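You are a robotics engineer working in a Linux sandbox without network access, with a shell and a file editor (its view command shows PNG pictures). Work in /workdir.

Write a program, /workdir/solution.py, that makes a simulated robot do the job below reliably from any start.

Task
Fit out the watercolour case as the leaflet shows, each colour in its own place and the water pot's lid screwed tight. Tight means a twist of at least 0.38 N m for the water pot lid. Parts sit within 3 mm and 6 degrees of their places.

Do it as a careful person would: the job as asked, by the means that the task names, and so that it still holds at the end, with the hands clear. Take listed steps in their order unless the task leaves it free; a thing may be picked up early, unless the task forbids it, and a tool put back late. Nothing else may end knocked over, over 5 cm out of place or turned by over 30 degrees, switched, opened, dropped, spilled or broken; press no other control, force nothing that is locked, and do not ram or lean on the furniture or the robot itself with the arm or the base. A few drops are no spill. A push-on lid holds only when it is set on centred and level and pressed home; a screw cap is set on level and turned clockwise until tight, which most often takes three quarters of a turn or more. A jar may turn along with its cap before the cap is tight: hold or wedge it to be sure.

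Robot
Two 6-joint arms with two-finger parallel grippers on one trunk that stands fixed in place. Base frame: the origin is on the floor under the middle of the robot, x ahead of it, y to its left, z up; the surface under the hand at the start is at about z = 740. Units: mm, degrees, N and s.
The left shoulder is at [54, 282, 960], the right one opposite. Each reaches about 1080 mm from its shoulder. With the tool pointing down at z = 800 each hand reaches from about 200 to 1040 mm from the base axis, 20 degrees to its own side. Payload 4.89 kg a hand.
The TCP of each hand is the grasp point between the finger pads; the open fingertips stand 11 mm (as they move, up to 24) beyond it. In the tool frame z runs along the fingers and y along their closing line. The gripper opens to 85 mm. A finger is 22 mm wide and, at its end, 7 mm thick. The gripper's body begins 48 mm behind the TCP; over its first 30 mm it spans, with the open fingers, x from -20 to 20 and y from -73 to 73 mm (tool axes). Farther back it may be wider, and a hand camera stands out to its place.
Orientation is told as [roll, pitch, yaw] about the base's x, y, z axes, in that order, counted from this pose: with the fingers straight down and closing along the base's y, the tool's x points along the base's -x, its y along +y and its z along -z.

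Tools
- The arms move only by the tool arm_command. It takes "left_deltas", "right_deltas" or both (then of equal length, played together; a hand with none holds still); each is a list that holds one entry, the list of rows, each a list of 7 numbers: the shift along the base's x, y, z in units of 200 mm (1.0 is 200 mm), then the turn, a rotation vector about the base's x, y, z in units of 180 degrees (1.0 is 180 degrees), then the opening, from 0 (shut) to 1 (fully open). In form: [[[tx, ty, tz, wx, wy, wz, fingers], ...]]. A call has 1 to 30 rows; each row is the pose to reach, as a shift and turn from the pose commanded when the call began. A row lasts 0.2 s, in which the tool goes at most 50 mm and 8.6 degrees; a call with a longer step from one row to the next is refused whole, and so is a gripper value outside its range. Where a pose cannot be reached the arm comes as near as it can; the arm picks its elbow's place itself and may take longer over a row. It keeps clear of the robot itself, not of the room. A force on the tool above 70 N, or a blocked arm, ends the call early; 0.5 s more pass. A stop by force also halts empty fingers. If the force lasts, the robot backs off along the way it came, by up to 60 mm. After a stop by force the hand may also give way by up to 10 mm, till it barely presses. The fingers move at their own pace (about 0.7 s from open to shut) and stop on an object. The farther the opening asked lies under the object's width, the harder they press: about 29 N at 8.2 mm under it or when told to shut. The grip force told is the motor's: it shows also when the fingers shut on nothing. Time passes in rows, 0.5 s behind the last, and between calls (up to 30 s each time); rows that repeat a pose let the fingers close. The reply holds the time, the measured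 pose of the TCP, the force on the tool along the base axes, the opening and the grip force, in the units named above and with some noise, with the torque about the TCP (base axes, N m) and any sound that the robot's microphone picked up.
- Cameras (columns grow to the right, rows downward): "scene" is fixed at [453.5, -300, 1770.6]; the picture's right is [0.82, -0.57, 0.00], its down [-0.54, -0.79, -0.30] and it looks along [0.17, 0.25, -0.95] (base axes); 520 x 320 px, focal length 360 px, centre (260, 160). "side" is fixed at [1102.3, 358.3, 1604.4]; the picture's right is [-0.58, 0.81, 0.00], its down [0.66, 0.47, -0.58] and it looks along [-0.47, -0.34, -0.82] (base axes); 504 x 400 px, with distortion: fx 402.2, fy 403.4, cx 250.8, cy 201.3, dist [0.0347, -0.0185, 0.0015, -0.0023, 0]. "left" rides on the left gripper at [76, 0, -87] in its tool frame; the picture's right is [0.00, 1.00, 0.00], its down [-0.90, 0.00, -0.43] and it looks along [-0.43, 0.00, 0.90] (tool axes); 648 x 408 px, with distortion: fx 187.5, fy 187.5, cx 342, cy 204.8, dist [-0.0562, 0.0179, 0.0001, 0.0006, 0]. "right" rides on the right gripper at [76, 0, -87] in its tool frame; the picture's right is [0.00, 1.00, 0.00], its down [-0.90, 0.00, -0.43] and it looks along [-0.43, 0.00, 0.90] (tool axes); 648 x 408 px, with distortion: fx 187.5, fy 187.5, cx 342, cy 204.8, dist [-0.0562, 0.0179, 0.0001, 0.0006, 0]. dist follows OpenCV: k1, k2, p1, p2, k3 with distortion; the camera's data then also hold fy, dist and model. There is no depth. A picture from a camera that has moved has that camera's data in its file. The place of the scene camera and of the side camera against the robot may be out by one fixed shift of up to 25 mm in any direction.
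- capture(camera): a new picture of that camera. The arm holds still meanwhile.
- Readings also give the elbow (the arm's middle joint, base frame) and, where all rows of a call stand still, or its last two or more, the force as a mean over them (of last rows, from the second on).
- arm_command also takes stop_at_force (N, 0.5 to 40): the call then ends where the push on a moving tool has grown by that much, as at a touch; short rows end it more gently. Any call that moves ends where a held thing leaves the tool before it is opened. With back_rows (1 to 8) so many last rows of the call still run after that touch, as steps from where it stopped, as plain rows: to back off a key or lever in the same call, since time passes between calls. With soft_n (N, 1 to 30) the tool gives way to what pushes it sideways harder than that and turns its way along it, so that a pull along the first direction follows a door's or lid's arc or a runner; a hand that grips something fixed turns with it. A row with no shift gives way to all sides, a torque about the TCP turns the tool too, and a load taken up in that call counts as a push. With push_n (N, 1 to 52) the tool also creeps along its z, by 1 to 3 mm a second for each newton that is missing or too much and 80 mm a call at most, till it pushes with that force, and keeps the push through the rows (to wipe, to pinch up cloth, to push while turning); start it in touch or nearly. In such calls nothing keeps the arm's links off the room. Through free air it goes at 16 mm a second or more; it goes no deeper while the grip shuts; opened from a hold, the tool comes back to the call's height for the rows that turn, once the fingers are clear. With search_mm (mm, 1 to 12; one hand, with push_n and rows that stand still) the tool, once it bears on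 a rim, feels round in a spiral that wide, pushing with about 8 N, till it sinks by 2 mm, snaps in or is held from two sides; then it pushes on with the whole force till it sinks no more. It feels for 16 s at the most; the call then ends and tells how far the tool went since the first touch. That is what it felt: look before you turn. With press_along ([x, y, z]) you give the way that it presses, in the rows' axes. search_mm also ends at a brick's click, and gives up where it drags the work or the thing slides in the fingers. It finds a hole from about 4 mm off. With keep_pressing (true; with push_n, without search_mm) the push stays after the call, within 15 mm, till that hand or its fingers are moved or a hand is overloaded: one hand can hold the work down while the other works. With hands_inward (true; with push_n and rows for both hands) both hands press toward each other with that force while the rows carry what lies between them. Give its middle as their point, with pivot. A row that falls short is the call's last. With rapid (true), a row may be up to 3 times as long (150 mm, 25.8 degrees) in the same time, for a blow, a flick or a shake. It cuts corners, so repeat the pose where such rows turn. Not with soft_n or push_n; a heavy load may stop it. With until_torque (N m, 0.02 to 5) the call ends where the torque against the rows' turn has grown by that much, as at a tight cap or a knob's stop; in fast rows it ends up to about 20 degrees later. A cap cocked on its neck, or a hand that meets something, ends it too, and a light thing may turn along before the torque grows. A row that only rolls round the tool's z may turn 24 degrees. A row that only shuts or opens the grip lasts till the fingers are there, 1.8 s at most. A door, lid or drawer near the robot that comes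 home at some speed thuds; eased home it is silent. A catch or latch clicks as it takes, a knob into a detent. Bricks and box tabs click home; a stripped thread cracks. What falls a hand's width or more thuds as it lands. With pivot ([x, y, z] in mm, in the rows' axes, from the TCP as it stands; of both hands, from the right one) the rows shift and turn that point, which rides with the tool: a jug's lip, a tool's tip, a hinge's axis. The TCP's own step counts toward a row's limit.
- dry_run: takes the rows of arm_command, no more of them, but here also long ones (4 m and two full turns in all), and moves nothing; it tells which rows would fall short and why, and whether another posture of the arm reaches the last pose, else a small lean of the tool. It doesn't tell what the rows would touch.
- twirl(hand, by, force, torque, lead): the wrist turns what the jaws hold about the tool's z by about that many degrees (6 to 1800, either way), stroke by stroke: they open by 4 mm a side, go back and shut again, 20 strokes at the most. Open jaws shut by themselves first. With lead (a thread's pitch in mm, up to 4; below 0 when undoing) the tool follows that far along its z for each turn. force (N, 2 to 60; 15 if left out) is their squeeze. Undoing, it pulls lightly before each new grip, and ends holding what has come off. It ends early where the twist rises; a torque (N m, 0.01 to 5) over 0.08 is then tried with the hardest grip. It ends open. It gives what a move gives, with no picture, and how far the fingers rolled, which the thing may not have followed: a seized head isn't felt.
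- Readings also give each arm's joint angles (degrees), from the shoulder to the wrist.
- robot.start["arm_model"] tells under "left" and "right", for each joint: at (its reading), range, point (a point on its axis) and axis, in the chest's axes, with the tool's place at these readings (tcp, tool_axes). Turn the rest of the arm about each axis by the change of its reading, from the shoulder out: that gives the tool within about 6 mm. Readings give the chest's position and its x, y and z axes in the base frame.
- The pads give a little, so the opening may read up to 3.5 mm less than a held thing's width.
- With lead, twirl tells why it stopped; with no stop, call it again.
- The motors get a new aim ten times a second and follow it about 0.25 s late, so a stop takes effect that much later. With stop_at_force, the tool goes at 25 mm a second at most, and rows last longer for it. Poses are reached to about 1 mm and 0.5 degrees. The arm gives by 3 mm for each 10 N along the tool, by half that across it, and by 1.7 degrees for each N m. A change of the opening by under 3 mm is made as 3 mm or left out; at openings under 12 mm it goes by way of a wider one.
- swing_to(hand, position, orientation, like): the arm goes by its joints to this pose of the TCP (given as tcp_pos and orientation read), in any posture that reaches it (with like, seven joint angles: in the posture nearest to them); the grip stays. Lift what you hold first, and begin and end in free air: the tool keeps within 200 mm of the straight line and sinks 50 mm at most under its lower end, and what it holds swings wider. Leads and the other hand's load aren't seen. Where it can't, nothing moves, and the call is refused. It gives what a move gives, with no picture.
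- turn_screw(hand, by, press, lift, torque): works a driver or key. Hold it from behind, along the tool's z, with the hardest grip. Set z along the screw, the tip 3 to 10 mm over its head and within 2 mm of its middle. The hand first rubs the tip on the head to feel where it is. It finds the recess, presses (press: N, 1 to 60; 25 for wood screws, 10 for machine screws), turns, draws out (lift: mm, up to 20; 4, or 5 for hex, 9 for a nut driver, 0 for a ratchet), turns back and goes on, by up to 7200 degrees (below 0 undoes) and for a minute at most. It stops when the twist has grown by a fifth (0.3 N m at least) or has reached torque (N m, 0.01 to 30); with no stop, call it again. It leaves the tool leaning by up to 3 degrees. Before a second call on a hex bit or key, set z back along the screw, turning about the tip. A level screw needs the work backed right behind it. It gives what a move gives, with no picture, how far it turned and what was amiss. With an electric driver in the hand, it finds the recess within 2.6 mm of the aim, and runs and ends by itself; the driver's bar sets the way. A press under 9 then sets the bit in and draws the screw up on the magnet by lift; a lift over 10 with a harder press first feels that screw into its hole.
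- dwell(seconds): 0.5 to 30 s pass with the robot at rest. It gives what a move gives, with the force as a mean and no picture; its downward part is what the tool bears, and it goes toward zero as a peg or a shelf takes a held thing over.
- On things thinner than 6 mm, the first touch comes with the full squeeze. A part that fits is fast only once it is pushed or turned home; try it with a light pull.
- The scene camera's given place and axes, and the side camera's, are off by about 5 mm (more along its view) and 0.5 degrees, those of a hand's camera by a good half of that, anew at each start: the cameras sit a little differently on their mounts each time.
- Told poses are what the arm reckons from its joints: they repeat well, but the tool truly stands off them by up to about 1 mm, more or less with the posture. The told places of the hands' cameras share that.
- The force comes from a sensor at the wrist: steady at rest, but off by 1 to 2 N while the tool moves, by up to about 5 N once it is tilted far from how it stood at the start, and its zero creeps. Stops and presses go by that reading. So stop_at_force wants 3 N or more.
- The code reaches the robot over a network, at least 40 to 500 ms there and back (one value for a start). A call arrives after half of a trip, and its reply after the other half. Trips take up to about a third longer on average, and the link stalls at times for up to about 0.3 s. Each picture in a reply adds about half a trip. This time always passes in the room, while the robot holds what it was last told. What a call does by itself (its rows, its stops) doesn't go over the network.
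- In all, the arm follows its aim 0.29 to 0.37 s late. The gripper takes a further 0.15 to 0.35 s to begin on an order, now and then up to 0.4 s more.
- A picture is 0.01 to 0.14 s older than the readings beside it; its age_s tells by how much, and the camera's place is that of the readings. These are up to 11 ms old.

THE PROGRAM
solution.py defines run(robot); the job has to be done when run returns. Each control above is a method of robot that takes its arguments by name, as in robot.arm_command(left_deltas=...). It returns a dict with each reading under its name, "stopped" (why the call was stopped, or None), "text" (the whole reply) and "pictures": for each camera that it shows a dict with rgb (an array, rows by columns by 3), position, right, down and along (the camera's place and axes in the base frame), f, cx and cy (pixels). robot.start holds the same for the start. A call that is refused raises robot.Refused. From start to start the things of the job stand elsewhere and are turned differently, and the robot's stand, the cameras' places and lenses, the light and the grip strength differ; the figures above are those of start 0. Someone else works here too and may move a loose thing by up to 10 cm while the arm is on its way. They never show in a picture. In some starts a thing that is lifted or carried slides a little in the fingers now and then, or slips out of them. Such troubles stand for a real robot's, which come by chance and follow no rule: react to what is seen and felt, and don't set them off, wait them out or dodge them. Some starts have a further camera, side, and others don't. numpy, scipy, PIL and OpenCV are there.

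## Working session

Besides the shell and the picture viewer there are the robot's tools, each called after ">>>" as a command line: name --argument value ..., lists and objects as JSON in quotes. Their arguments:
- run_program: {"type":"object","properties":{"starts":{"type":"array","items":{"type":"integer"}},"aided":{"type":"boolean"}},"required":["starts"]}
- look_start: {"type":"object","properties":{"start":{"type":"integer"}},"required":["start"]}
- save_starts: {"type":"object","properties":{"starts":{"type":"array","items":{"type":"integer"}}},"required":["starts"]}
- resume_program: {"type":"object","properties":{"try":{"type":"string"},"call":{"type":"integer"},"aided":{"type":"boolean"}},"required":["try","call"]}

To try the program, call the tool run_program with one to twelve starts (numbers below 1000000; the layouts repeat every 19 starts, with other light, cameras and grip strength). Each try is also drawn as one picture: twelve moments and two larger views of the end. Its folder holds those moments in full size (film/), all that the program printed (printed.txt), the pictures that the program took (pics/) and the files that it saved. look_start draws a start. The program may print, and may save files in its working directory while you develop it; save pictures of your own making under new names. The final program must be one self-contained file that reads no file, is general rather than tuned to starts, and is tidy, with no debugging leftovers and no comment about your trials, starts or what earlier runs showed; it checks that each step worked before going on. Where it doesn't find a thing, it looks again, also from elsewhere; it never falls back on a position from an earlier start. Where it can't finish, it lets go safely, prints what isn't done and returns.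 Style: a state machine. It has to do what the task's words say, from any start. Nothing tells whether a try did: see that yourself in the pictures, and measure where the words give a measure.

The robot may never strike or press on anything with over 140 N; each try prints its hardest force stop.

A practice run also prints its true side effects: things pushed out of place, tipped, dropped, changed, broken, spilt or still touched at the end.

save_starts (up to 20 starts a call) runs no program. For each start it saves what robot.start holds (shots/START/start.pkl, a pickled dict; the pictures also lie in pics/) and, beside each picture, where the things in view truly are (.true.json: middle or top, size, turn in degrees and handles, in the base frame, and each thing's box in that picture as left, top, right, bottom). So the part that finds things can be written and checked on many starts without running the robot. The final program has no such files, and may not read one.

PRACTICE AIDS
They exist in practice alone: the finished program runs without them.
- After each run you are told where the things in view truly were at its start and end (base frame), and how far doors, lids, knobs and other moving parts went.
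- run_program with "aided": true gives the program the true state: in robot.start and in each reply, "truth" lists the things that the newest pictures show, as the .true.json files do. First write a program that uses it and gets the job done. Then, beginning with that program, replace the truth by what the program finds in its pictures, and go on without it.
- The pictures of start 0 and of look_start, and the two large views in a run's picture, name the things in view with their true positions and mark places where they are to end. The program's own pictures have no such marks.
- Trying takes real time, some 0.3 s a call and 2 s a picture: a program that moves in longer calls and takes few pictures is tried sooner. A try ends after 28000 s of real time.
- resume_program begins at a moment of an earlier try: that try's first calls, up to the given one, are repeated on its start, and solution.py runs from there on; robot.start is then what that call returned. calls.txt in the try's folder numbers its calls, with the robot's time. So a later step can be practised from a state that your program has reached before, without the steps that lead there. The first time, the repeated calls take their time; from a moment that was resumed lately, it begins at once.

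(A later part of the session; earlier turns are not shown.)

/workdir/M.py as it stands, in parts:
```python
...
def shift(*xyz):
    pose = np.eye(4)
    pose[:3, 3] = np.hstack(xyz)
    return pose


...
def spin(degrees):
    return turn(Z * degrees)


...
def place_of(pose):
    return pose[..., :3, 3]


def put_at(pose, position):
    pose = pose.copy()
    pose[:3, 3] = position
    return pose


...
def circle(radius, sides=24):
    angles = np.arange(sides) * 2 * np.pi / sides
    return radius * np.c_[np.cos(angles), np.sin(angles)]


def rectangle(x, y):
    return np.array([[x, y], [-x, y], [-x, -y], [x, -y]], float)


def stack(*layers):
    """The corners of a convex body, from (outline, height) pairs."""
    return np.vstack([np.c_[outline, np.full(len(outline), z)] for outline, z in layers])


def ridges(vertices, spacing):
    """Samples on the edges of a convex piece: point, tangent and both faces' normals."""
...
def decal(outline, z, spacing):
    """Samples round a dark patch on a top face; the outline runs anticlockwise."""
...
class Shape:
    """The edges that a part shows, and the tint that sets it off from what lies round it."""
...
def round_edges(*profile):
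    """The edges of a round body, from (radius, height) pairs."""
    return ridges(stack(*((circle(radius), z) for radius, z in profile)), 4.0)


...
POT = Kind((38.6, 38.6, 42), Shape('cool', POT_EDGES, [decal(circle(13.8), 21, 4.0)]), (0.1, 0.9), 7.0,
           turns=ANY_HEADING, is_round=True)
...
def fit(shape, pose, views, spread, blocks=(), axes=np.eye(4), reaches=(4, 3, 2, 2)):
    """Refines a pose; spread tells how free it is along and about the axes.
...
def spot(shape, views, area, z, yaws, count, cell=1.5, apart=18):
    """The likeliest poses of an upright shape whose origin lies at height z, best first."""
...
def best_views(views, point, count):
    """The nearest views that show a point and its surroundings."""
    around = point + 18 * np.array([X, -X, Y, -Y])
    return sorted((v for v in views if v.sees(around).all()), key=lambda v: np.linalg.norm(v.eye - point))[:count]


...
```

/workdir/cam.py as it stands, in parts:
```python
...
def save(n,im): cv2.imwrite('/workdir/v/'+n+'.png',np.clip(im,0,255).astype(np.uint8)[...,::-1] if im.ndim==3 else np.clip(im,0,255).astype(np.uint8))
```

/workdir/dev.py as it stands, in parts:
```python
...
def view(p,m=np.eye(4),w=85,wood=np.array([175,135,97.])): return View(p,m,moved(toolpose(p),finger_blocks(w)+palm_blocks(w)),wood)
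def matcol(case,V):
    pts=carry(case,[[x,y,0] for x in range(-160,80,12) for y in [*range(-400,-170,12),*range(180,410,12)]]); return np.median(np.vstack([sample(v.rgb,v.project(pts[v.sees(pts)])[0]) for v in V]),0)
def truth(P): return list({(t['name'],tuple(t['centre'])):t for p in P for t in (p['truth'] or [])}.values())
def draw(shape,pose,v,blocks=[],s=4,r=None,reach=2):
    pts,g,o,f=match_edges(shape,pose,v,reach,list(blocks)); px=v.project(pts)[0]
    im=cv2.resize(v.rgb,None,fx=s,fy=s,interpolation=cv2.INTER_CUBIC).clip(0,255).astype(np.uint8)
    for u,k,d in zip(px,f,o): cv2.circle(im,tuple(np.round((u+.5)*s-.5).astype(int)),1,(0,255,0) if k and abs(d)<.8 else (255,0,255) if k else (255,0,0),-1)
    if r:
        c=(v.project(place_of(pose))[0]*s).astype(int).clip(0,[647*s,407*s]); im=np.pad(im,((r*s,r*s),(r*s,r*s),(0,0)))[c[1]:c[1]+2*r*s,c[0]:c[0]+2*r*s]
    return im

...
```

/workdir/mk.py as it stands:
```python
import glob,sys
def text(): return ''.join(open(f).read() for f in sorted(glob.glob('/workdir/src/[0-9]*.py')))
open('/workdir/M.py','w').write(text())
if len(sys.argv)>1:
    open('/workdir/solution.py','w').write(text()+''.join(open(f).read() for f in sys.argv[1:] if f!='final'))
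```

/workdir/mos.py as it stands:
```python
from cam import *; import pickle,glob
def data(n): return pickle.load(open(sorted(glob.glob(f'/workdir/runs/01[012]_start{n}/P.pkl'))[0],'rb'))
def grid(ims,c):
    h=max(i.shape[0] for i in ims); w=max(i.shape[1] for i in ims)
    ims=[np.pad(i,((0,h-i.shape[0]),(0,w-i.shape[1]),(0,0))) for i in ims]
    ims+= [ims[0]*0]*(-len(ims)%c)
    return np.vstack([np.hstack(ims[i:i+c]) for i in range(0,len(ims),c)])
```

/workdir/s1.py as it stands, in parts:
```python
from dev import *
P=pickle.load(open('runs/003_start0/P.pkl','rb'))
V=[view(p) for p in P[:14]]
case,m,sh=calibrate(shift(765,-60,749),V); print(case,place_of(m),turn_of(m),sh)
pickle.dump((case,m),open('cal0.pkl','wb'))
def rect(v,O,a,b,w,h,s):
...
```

View /workdir/v/b.png

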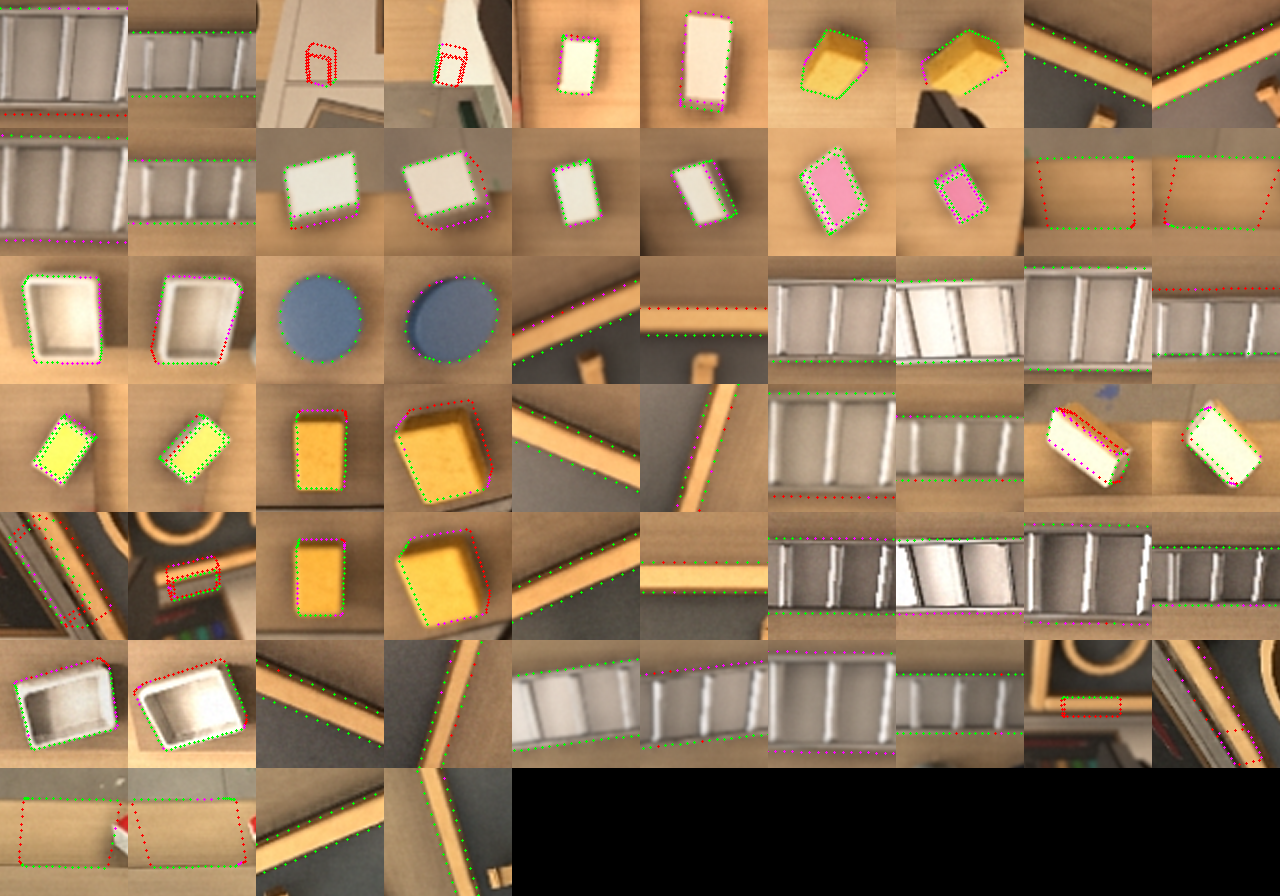

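```bash
cd /workdir && export OMP_NUM_THREADS=1; cat > s10.py <<'E'
from dev import *
import sys
cal=pickle.load(open('cal.pkl','rb'))
S={k:[] for k in('rail','dish','sponge','lid','pot','brush')}
for n in (17,3,19,21,24,28,29,36):
    P=data(n)['P']; case,m=cal[n,'right']; T=truth(P); c=place_of(case)
    V=[view(p,m) for p in P if p['hand']=='right' and p['tag'] in('survey','cal')]; w=matcol(case,V[:5])
    for v in V: v.wood=w
    def add(k,p): S[k].append((put_at(p,[*p[:2,3],c[2]]),best_views(V,place_of(p),3)))
    add('rail',[shift(t['centre'])@spin(t['yaw']) for t in T if 'rail' in t['name']][-1])
    t=[t for t in T if 'dish' in t['name']][0]
    if t['tilt']<1: add('dish',shift(t['centre'])@spin(t['yaw']))
    add('sponge',shift(c+[64,-199,10])); add('brush',shift(c+[-143.5,22,15])@spin(-90))
    if n!=29: add('lid',shift(c+[-3,-236 if n!=19 and n!=21 and n!=36 else -226,6]))
    if n in(19,21,24): add('pot',spot(POT.shape,V,(c[0]-100,c[0]+120,c[1]-420,c[1]-250),c[2]+21,[0],1)[0][0])
P=pickle.load(open('runs/003_start0/P.pkl','rb')); case,m=pickle.load(open('cal0.pkl','rb')); V=[view(p,m) for p in P[:24]]; w=matcol(case,V)
for v in V: v.wood=w
for k,p in dict(rail=shift(700.5,-345.5,749)@spin(90),dish=shift(834.5,-445.6,749)@spin(106.6),sponge=shift(830.7,-260.2,749),pot=shift(810.5,-367.5,749),lid=shift(773.6,-286.3,749),brush=shift(622,-38,749)@spin(-90)).items(): S[k]+=[(p,best_views(V,place_of(p),6))]*2
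def box(t): return lambda p:Shape(t,ridges(stack((rectangle(p[0],p[1]),p[2]),(rectangle(p[3],p[4]),p[5])),3))
MK=dict(rail=(box('cool'),[80.5,18.5,0,80.5,18.5,8]),dish=(box('cool'),[26,20,0,26,20,15]),sponge=(box('yellow'),[20,13,0,20,13,18]),
 lid=(lambda p:Shape('cool',round_edges((p[0],p[1]),(p[2],p[3]))),[20.3,0,20.3,13]),
 pot=(lambda p:Shape('cool',round_edges((p[0],p[1]),(p[0],p[2]),(p[3],p[4])),[decal(circle(p[5]),p[4],4)]),[19.3,0,27,16.8,42,13.8]),
 brush=(lambda p:Shape('red',ridges(stack((circle(p[0],12),-p[1]),(circle(p[2],12),-p[3]),(circle(p[2],12),p[1]))[:,[2,0,1]]+[0,0,p[4]],4.)),[2.7,63,5,35,16]))
ims=[]
for k,(mk,p) in MK.items():
    p=np.array(p,float); sp=[5,5,.001,.001,.001,4]
    D=[(fit(mk(p),q,W,sp,reaches=(9,6,4,2))[0],W) for q,W in S[k]]
    def ev(p):
        sh=mk(p); return np.mean([fit(sh,q,W,sp,reaches=(2.5,2))[1] for q,W in D])
    b=b0=ev(p)
    for st in(1,1,.5,.3):
        for i in range(len(p)):
            for s in(1,-1):
                q=p.copy(); q[i]+=s*st; e=ev(q)
                if e>b+.002: b,p=e,q; break
    print(k,p,'%.2f->%.2f'%(b0,b),flush=True)
    q,W=D[-1]; q=fit(mk(p),q,W,sp)[0]; ims+=[draw(mk(p),q,w,r=42,s=3) for w in W[:5]]
save('a',grid(ims,5))
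E
timeout 570 python s10.py
```

```text
rail [81.  17.5  2.8 78.  17.5  9. ] 0.45->0.78
dish [25.  17.5 -1.  25.  20.  15. ] 0.59->0.66
sponge [19.  11.5 -0.3 18.5 13.7 18.3] 0.57->0.68
lid [19.8  0.  20.3 12.5] 0.61->0.64
pot [19.3  2.  25.  16.3 42.  13.3] 0.67->0.78
brush [ 3.  62.   5.  35.  13.7] 0.60->0.82
```

View /workdir/v/a.png

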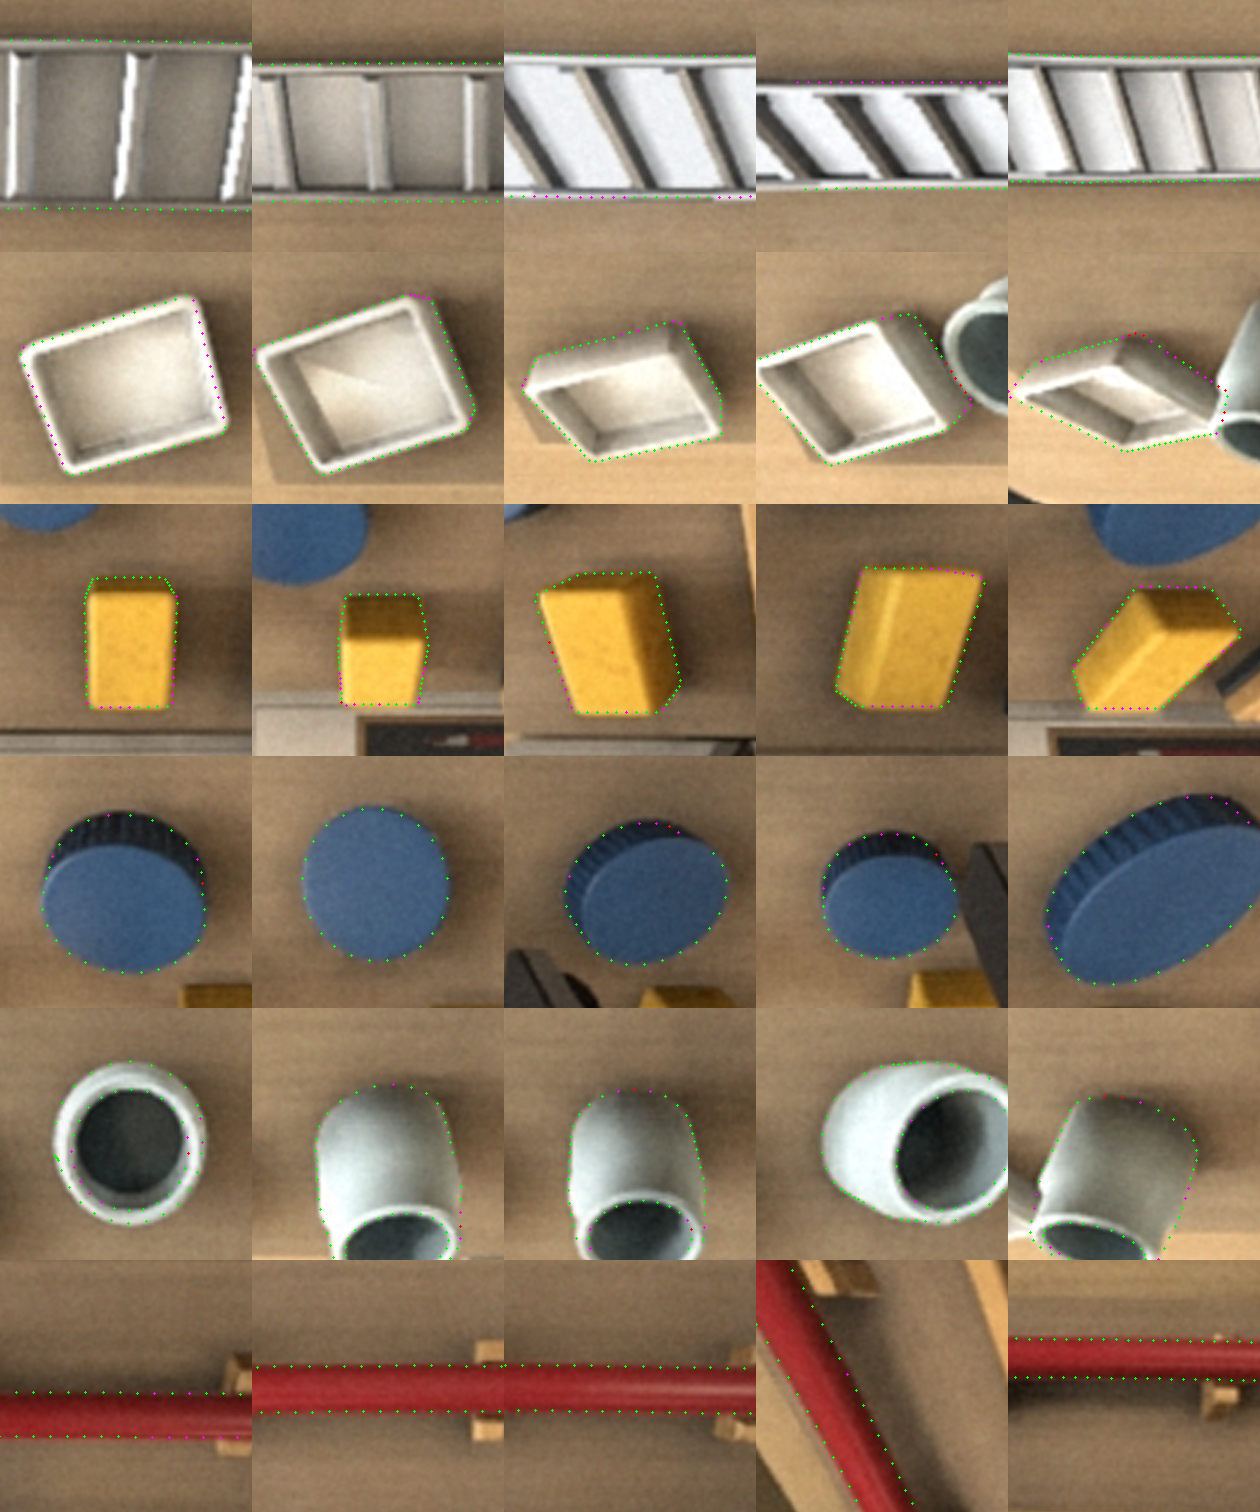

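```bash
cd /workdir && ls && wc -l src/* && cat src/1_head.py src/2_geom.py src/3_shapes.py
```

```text
M.py
base.py
cal.pkl
cal0.pkl
cam.py
casegeo.pkl
casegeo.py
casegeo2.pkl
casegeo2.py
col.pkl
collect.py
dev.py
fit0.py
grid.py
lidtest.py
mk.py
mos.py
objgeo.py
pics
prof.pkl
ref.pkl
runs
s1.py
s10.py
s2.py
s3.py
s4.py
s5.py
s6.py
s7.py
s8.py
s9.py
shots
show.py
solution.py
src
start0
t_cal.py
t_pan.py
t_survey.py
tr.py
v
   15 src/1_head.py
  172 src/2_geom.py
  196 src/3_shapes.py
  235 src/4_vision.py
  138 src/5_recognise.py
  160 src/6_scene.py
  916 total
"""Fits out the watercolour case in the order that its leaflet shows.

Units are mm, degrees and N. A pose is a 4 x 4 matrix in the robot's base frame.
"""
import functools
import itertools
from collections import namedtuple

import cv2
import numpy as np
from scipy.ndimage import map_coordinates
from scipy.optimize import linear_sum_assignment
from scipy.spatial import ConvexHull
from scipy.spatial.transform import Rotation


# ---------------------------------------------------------------- geometry

X, Y, Z = np.eye(3)


def unit(v):
    v = np.asarray(v, float)
    return v / (np.linalg.norm(v, axis=-1, keepdims=True) + 1e-12)


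def shift(*xyz):
    pose = np.eye(4)
    pose[:3, 3] = np.hstack(xyz)
    return pose


def turn(vector):
    pose = np.eye(4)
    pose[:3, :3] = Rotation.from_rotvec(vector, degrees=True).as_matrix()
    return pose


def spin(degrees):
    return turn(Z * degrees)


def inverse(pose):
    return np.linalg.inv(pose)


def carry(pose, points):
    return np.asarray(points, float) @ pose[:3, :3].T + pose[:3, 3]


def place_of(pose):
    return pose[..., :3, 3]


def put_at(pose, position):
    pose = pose.copy()
    pose[:3, 3] = position
    return pose


def turn_of(pose):
    return Rotation.from_matrix(pose[:3, :3]).as_rotvec(degrees=True)


def yaw_of(pose):
    return np.degrees(np.arctan2(pose[1, 0] - pose[0, 1], pose[0, 0] + pose[1, 1]))


def angle_between(a, b):
    return np.degrees(np.arccos(np.clip(unit(a) @ unit(b), -1, 1)))


def tilt_of(pose):
    return angle_between(pose[:3, 2], Z)


def angle_apart(a, b):
    return np.linalg.norm(turn_of(inverse(a) @ b))


def swing(a, b):
    """The shortest turn that takes direction a to direction b."""
    return turn(unit(np.cross(a, b)) * angle_between(a, b))


def wrap(degrees, period=360):
    return (degrees + period / 2) % period - period / 2


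def distance(a, b):
    """Horizontal distance of two poses."""
    return np.linalg.norm(a[:2, 3] - b[:2, 3])


def block(x0, x1, y0, y1, z0, z1):
    """A box as (pose of its middle, half sizes)."""
    low, high = np.array([x0, y0, z0], float), np.array([x1, y1, z1], float)
    return shift((low + high) / 2), np.abs(high - low) / 2


def moved(pose, blocks):
    return [(pose @ middle, half) for middle, half in blocks]


def corners(middle, half):
    return carry(middle, np.array(list(itertools.product((-1, 1), repeat=3))) * half)


def skin(blocks, spacing):
    """Points on the faces of boxes."""
    points = []
    for middle, half in blocks:
        axes = [np.linspace(-1, 1, int(np.ceil(2 * h / spacing)) + 1) for h in half]
        grid = np.stack(np.meshgrid(*axes), -1).reshape(-1, 3)
        points.append(carry(middle, grid[np.abs(grid).max(1) == 1] * half))
    return np.vstack(points)


class Obstacles:
    """Boxes to keep clear of."""

    def __init__(self, blocks):
        self.middles = np.array([middle for middle, _ in blocks])
        self.halves = np.array([half for _, half in blocks])
        self.extents = np.einsum('nij,nj->ni', np.abs(self.middles[:, :3, :3]), self.halves)

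    def gap(self, points, limit):
        """Least distance from the points to the boxes, up to a limit; below zero inside one."""
        points, places = np.atleast_2d(points), place_of(self.middles)
        apart = np.maximum(points.min(0) - places, places - points.max(0)) - self.extents
        near = apart.max(1) < limit
        out = np.abs((points - places[near, None]) @ self.middles[near, :3, :3]) - self.halves[near, None]
        away = np.linalg.norm(np.maximum(out, 0), axis=2) + np.minimum(out.max(2), 0)
        return away.min(initial=limit)

    def clear(self, points, margin):
        return self.gap(points, margin) >= margin


def hidden(eye, points, blocks):
    """Which of the sight lines from the eye to the points pass through a box."""
    if not blocks or not len(points):
        return np.zeros(len(points), bool)
    middles = np.array([b[0] for b in blocks])
    halves = np.array([b[1] for b in blocks])[:, None]
    start = (eye - place_of(middles))[:, None] @ middles[:, :3, :3]
    way = (points - eye) @ middles[:, :3, :3] + 1e-9
    a, b = (-halves - start) / way, (halves - start) / way
    enter, leave = np.minimum(a, b).max(2), np.maximum(a, b).min(2)
    return ((enter < leave) & (enter < 1) & (leave > 0)).any(0)


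# ---------------------------------------------------------------- the gripper

DOWN = turn(180 * Y)
CAMERA_AT = np.array([76.0, 0.0, -87.0])
FULL_OPENING = 85.0


def fingertip(width):
    """How far the fingertips stand beyond the TCP at this opening."""
    return 24.3 - 57.15 + np.sqrt(57.15 ** 2 - (width / 2 - 5.5) ** 2)


def finger_blocks(width):
    tip, y = fingertip(width), width / 2
    return [block(-11, 11, s * y, s * (y + thickness), tip - back, tip - front)
            for s in (1, -1) for thickness, front, back in ((7, 0, 7), (13.5, 7, 41))]


def palm_blocks(width):
    tip, y, span = fingertip(width), width / 2, 62 + 0.13 * width
    return [block(-19, 19, s * (y + 1), s * (y + 34), tip - 60, tip - 41) for s in (1, -1)] \
        + [block(-20, 20, -span, span, -85, -40), block(-38, 38, -42, 42, -150, -72)]


@functools.lru_cache(maxsize=None)
def gripper_points(opening, width):
    """Points on the fingers as they go from an opening to a width, and on the rest of the hand."""
    camera, wrist = block(38, 102, -26, 26, -124, -74), block(-44, 44, -44, 44, -292, -150)
    return (skin(finger_blocks(opening) + finger_blocks(width), 4.0),
            skin(palm_blocks(opening) + [camera, wrist], 16.0))


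def heading_of(tool):
    """The tool's yaw, once it is stood upright."""
    return yaw_of(swing(tool[:3, 2], -Z) @ tool @ DOWN)

# ---------------------------------------------------------------- shapes

def circle(radius, sides=24):
    angles = np.arange(sides) * 2 * np.pi / sides
    return radius * np.c_[np.cos(angles), np.sin(angles)]


def rectangle(x, y):
    return np.array([[x, y], [-x, y], [-x, -y], [x, -y]], float)


def stack(*layers):
    """The corners of a convex body, from (outline, height) pairs."""
    return np.vstack([np.c_[outline, np.full(len(outline), z)] for outline, z in layers])


def ridges(vertices, spacing):
    """Samples on the edges of a convex piece: point, tangent and both faces' normals."""
    hull = ConvexHull(vertices)
    samples = []
    for a, neighbours in enumerate(hull.neighbors):
        for k, b in enumerate(neighbours):
            n1, n2 = hull.equations[[a, b], :3]
            if a < b and n1 @ n2 < 0.9999:
                p, q = vertices[np.delete(hull.simplices[a], k)]
                count = max(1, round(np.linalg.norm(q - p) / spacing))
                samples += [[p + (q - p) * (i + 0.5) / count, unit(np.cross(n1, n2)), n1, n2]
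                            for i in range(count)]
    return np.array(samples)


def decal(outline, z, spacing):
    """Samples round a dark patch on a top face; the outline runs anticlockwise."""
    samples = []
    for p, q in zip(outline, np.roll(outline, -1, 0)):
        count = max(1, round(np.linalg.norm(q - p) / spacing))
        samples += [[[*(p + (q - p) * (i + 0.5) / count), z], [*unit(p - q), 0], Z, Z]
                    for i in range(count)]
    return np.array(samples)


class Shape:
    """The edges that a part shows, and the tint that sets it off from what lies round it."""

    def __init__(self, tint, solid, patches=(), shading=0.0, blocks=()):
        samples = np.vstack([solid, *patches])
        self.tint, self.shading, self.blocks = tint, shading, list(blocks)
        self.points, self.tangents = samples[:, 0], samples[:, 1]
        self.normals = samples[:, 2:]
        self.values = np.ones((len(samples), 2))
        self.values[len(solid):, 1] = 0

    def steps(self, poses, eye):
        """For each pose and sample the expected step in tint across the edge; 0 if unseen."""
        local = np.einsum('hji,hj->hi', poses[:, :3, :3], eye - place_of(poses))
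        sight = unit(local[:, None] - self.points)
        facing = np.einsum('hni,nfi->hnf', sight, self.normals) > 0.06
        light = 1 + self.shading * np.einsum('hi,nfi->hnf', poses[:, 2, :3], self.normals)
        seen = facing * self.values * light
        step = seen[..., 0] - seen[..., 1]
        return np.sign(step) * (np.abs(step) > 0.25)


def box_edges(size, spacing):
    return ridges(corners(np.eye(4), np.array(size) / 2), spacing)


def round_edges(*profile):
    """The edges of a round body, from (radius, height) pairs."""
    return ridges(stack(*((circle(radius), z) for radius, z in profile)), 4.0)


# ---------------------------------------------------------------- the kit and its leaflet

# The case's frame: origin in the middle of its underside, x to its back, y to its left.
FLOOR = 8.0
RAIL_ROWS, RAIL_Y, CELL_PITCH = (45.0, -16.0), 55.5, 26.0
SPONGE_AT, DISH_AT, RING_AT = (46.0, -56.3), (-17.0, -88.2), (46.0, -114.2)
FORK_X, FORK_YS = -64.0, (-20.0, 60.0)


def case_blocks():
    blocks = []
    for s in (1, -1):
        blocks += [block(s * 84.4, s * 92, -153, 153, 0, 18), block(-92, 92, s * 145.1, s * 153, 0, 18)]
        for x in RAIL_ROWS:
            y = RAIL_Y + s * 80.9
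            blocks.append(block(x - 22.8, x + 22.8, y, y + s * 3.7, FLOOR, 13))
            blocks += [block(x + q * 19.15, x + q * 22.85, y, y - s * 14.6, FLOOR, 13) for q in (1, -1)]
        for (x, y), a, b in ((SPONGE_AT, 20.75, 13.7), (DISH_AT, 20.75, 26.75)):
            blocks += [block(x + s * a, x + s * (a + 2.8), y - b - 2.8, y + b + 2.8, FLOOR, 12),
                       block(x - a - 2.8, x + a + 2.8, y + s * b, y + s * (b + 2.8), FLOOR, 12)]
        blocks += [block(FORK_X + s * 6, FORK_X + s * 10, y - 4, y + 4, FLOOR, 22) for y in FORK_YS]
    blocks += [block(FORK_X - 10, FORK_X + 10, y - 4, y + 4, FLOOR, 14) for y in FORK_YS]
    for k in range(16):
        blocks += moved(shift(RING_AT, 0) @ spin(22.5 * k), [block(19.8, 23.5, -4.6, 4.6, FLOOR, 15)])
    return blocks


def case_shape():
    blocks = case_blocks()
    samples = np.vstack([ridges(corners(*b), 4.0) for b in blocks])
    samples[:, 0, 2] = np.maximum(samples[:, 0, 2], FLOOR)
    inside = (np.abs(samples[:, 0, 0]) < 85) & (np.abs(samples[:, 0, 1]) < 146)
    return Shape('wood', samples[inside], blocks=blocks)


CASE = case_shape()
CASE_OUTLINE = block(-92, 92, -153, 153, 0, 60)
CASE_FLOOR = block(-92, 92, -153, 153, 0, FLOOR)

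# The work station, in the frame of the case as it stands on its mat at first.
MAT_HEIGHT, MAT_THICKNESS = 749.0, 9.0
TABLE = block(-205, 230, -535, 535, -50, -MAT_THICKNESS)
MAT = block(-175, 95, -425, 425, -MAT_THICKNESS, 0)
LEAFLET_STAND = moved(shift(118.5, 0, 1) @ turn(20 * Y), [block(0, 80, -262, 158, -12, 310)])
TUB = block(119, 300, 216, 502, -MAT_THICKNESS, 64)
BRUSH_REST = [block(-154, -133, y - 4, y + 4, 0, 22) for y in (-30, 49)]
FURNITURE = LEAFLET_STAND + [TUB] + BRUSH_REST


class Kind:
    """A sort of part. Its origin is in its middle, z points up and the fingers close along y.

    hues: the range of its blue to red ratio against the bench's, as logarithms.
    depth: how far beyond its middle the fingertips go. offsets: where along x it may be held.
    leans: how far the tool may lean on it while it is seated. turns: the yaws that seat it alike,
    or for a round part the tool's headings. squeeze: how far under its width the jaws are sent.
    """

    def __init__(self, size, shape, hues, depth, offsets=(0,), leans=15, turns=(0, 180), squeeze=10,
                 is_round=False, body=None):
        self.size, self.shape, self.hues = np.array(size, float), shape, hues
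        self.depth, self.offsets, self.leans, self.turns = depth, offsets, leans, turns
        self.squeeze, self.is_round = squeeze, is_round
        half = self.size / 2
        if is_round:
            self.body = [(spin(yaw), half * [1, 0.58, 1]) for yaw in (0, 60, 120)]
        else:
            self.body = [body or (np.eye(4), half)]

    def height(self, poses):
        """How far the middle lies above the lowest point in these attitudes."""
        up = np.abs(poses[..., 2, :3])
        if self.is_round:
            return (np.hypot(up[..., 0], up[..., 1]) * self.size[0] + up[..., 2] * self.size[2]) / 2
        return up @ self.size / 2


PAN_EDGES = ridges(corners(*block(-9.7, 9.7, -15.2, 15.2, -4.5, 6)), 3.0)
PAINTED_PAN = Shape('white', PAN_EDGES, [decal(rectangle(7.8, 13.3), 6.2, 3.0)], shading=0.7)
POT_EDGES = round_edges((19.3, -21), (19.3, 6), (16.8, 21))
HANDLE_EDGES = ridges(stack((circle(2.7, 12), -63), (circle(5, 12), -35), (circle(5, 12), 63))[:, [2, 0, 1]], 4.0)
ANY_HEADING = (0, 30, -30, 60, -60, 90, -90)

RAIL = Kind((161, 37, 8), Shape('cool', box_edges((161, 37, 8), 4.0)), (0.1, 0.9), 2.0,
            offsets=(0, 20, -20, 40, -40, 55, -55))
PAN = Kind((19, 30, 14), Shape('white', PAN_EDGES, shading=0.7), (-9, 9), 0.5, leans=5)
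SPONGE = Kind((40, 26, 20), Shape('yellow', box_edges((40, 26, 20), 3.0)), (-9, -0.03), 3.0, squeeze=5)
DISH = Kind((52, 40, 15), Shape('cool', box_edges((52, 40, 15), 3.0)), (0.1, 0.9), 1.5, offsets=(0, 10, -10))
POT = Kind((38.6, 38.6, 42), Shape('cool', POT_EDGES, [decal(circle(13.8), 21, 4.0)]), (0.1, 0.9), 7.0,
           turns=ANY_HEADING, is_round=True)
LID = Kind((40.6, 40.6, 13), Shape('cool', round_edges((20.3, -6.5), (20.3, 6.5))), (0.55, 9), 3.5,
           leans=0, turns=(90, 70), is_round=True)
SHUT_POT = Kind((40.6, 40.6, 48), Shape('cool', round_edges((19.3, -24), (20.3, 11), (20.3, 24))), (0.55, 9), -15.0,
                leans=0, turns=ANY_HEADING, is_round=True)
BRUSH = Kind((126, 10, 10), Shape('red', HANDLE_EDGES), (-9, 9), 4.0, offsets=(12, 0, 24), turns=(0,),
             body=block(-63, 112, -5, 5, -5, 5))

# The paints in the leaflet's order, each with its colour as a multiple of the mat's.
PAINTS = {'white': (1.56, 1.86, 2.29), 'yellow': (1.75, 1.69, 0.56), 'orange': (1.76, 1.00, 0.54),
          'red': (1.38, 0.41, 0.48), 'pink': (1.61, 1.05, 1.76), 'purple': (0.87, 0.57, 1.61),
          'blue': (0.41, 0.63, 1.94), 'teal': (0.37, 1.36, 1.70), 'green': (0.53, 1.19, 0.57),
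          'beige': (1.49, 1.43, 1.16), 'brown': (0.92, 0.68, 0.60), 'black': (0.40, 0.43, 0.53)}
SHADED_WHITE = (1.5, 1.62, 1.85)

Step = namedtuple('Step', 'name kind seat')


def leaflet():
    """The parts in the order of the leaflet, each with its pose in the case."""
    steps = [Step(f'{row} rail', RAIL, shift(x, RAIL_Y, FLOOR + 4) @ spin(90))
             for row, x in zip(('back', 'front'), RAIL_ROWS)]
    for number, colour in enumerate(PAINTS):
        cell = RAIL_ROWS[number // 6], RAIL_Y + (2.5 - number % 6) * CELL_PITCH
        steps.append(Step(f'{colour} pan', PAN, shift(cell, FLOOR + 10) @ spin(90)))
    return steps + [Step('sponge', SPONGE, shift(SPONGE_AT, FLOOR + 10)),
                    Step('dish', DISH, shift(DISH_AT, FLOOR + 7.5) @ spin(90)),
                    Step('water pot', POT, shift(RING_AT, FLOOR + 21)),
                    Step('lid', LID, shift(RING_AT, FLOOR + 48.5)),
                    Step('brush', BRUSH, shift(FORK_X, 32.3, 19) @ spin(-90))]


LEAFLET = leaflet()
FIRST_PAN = 2
```

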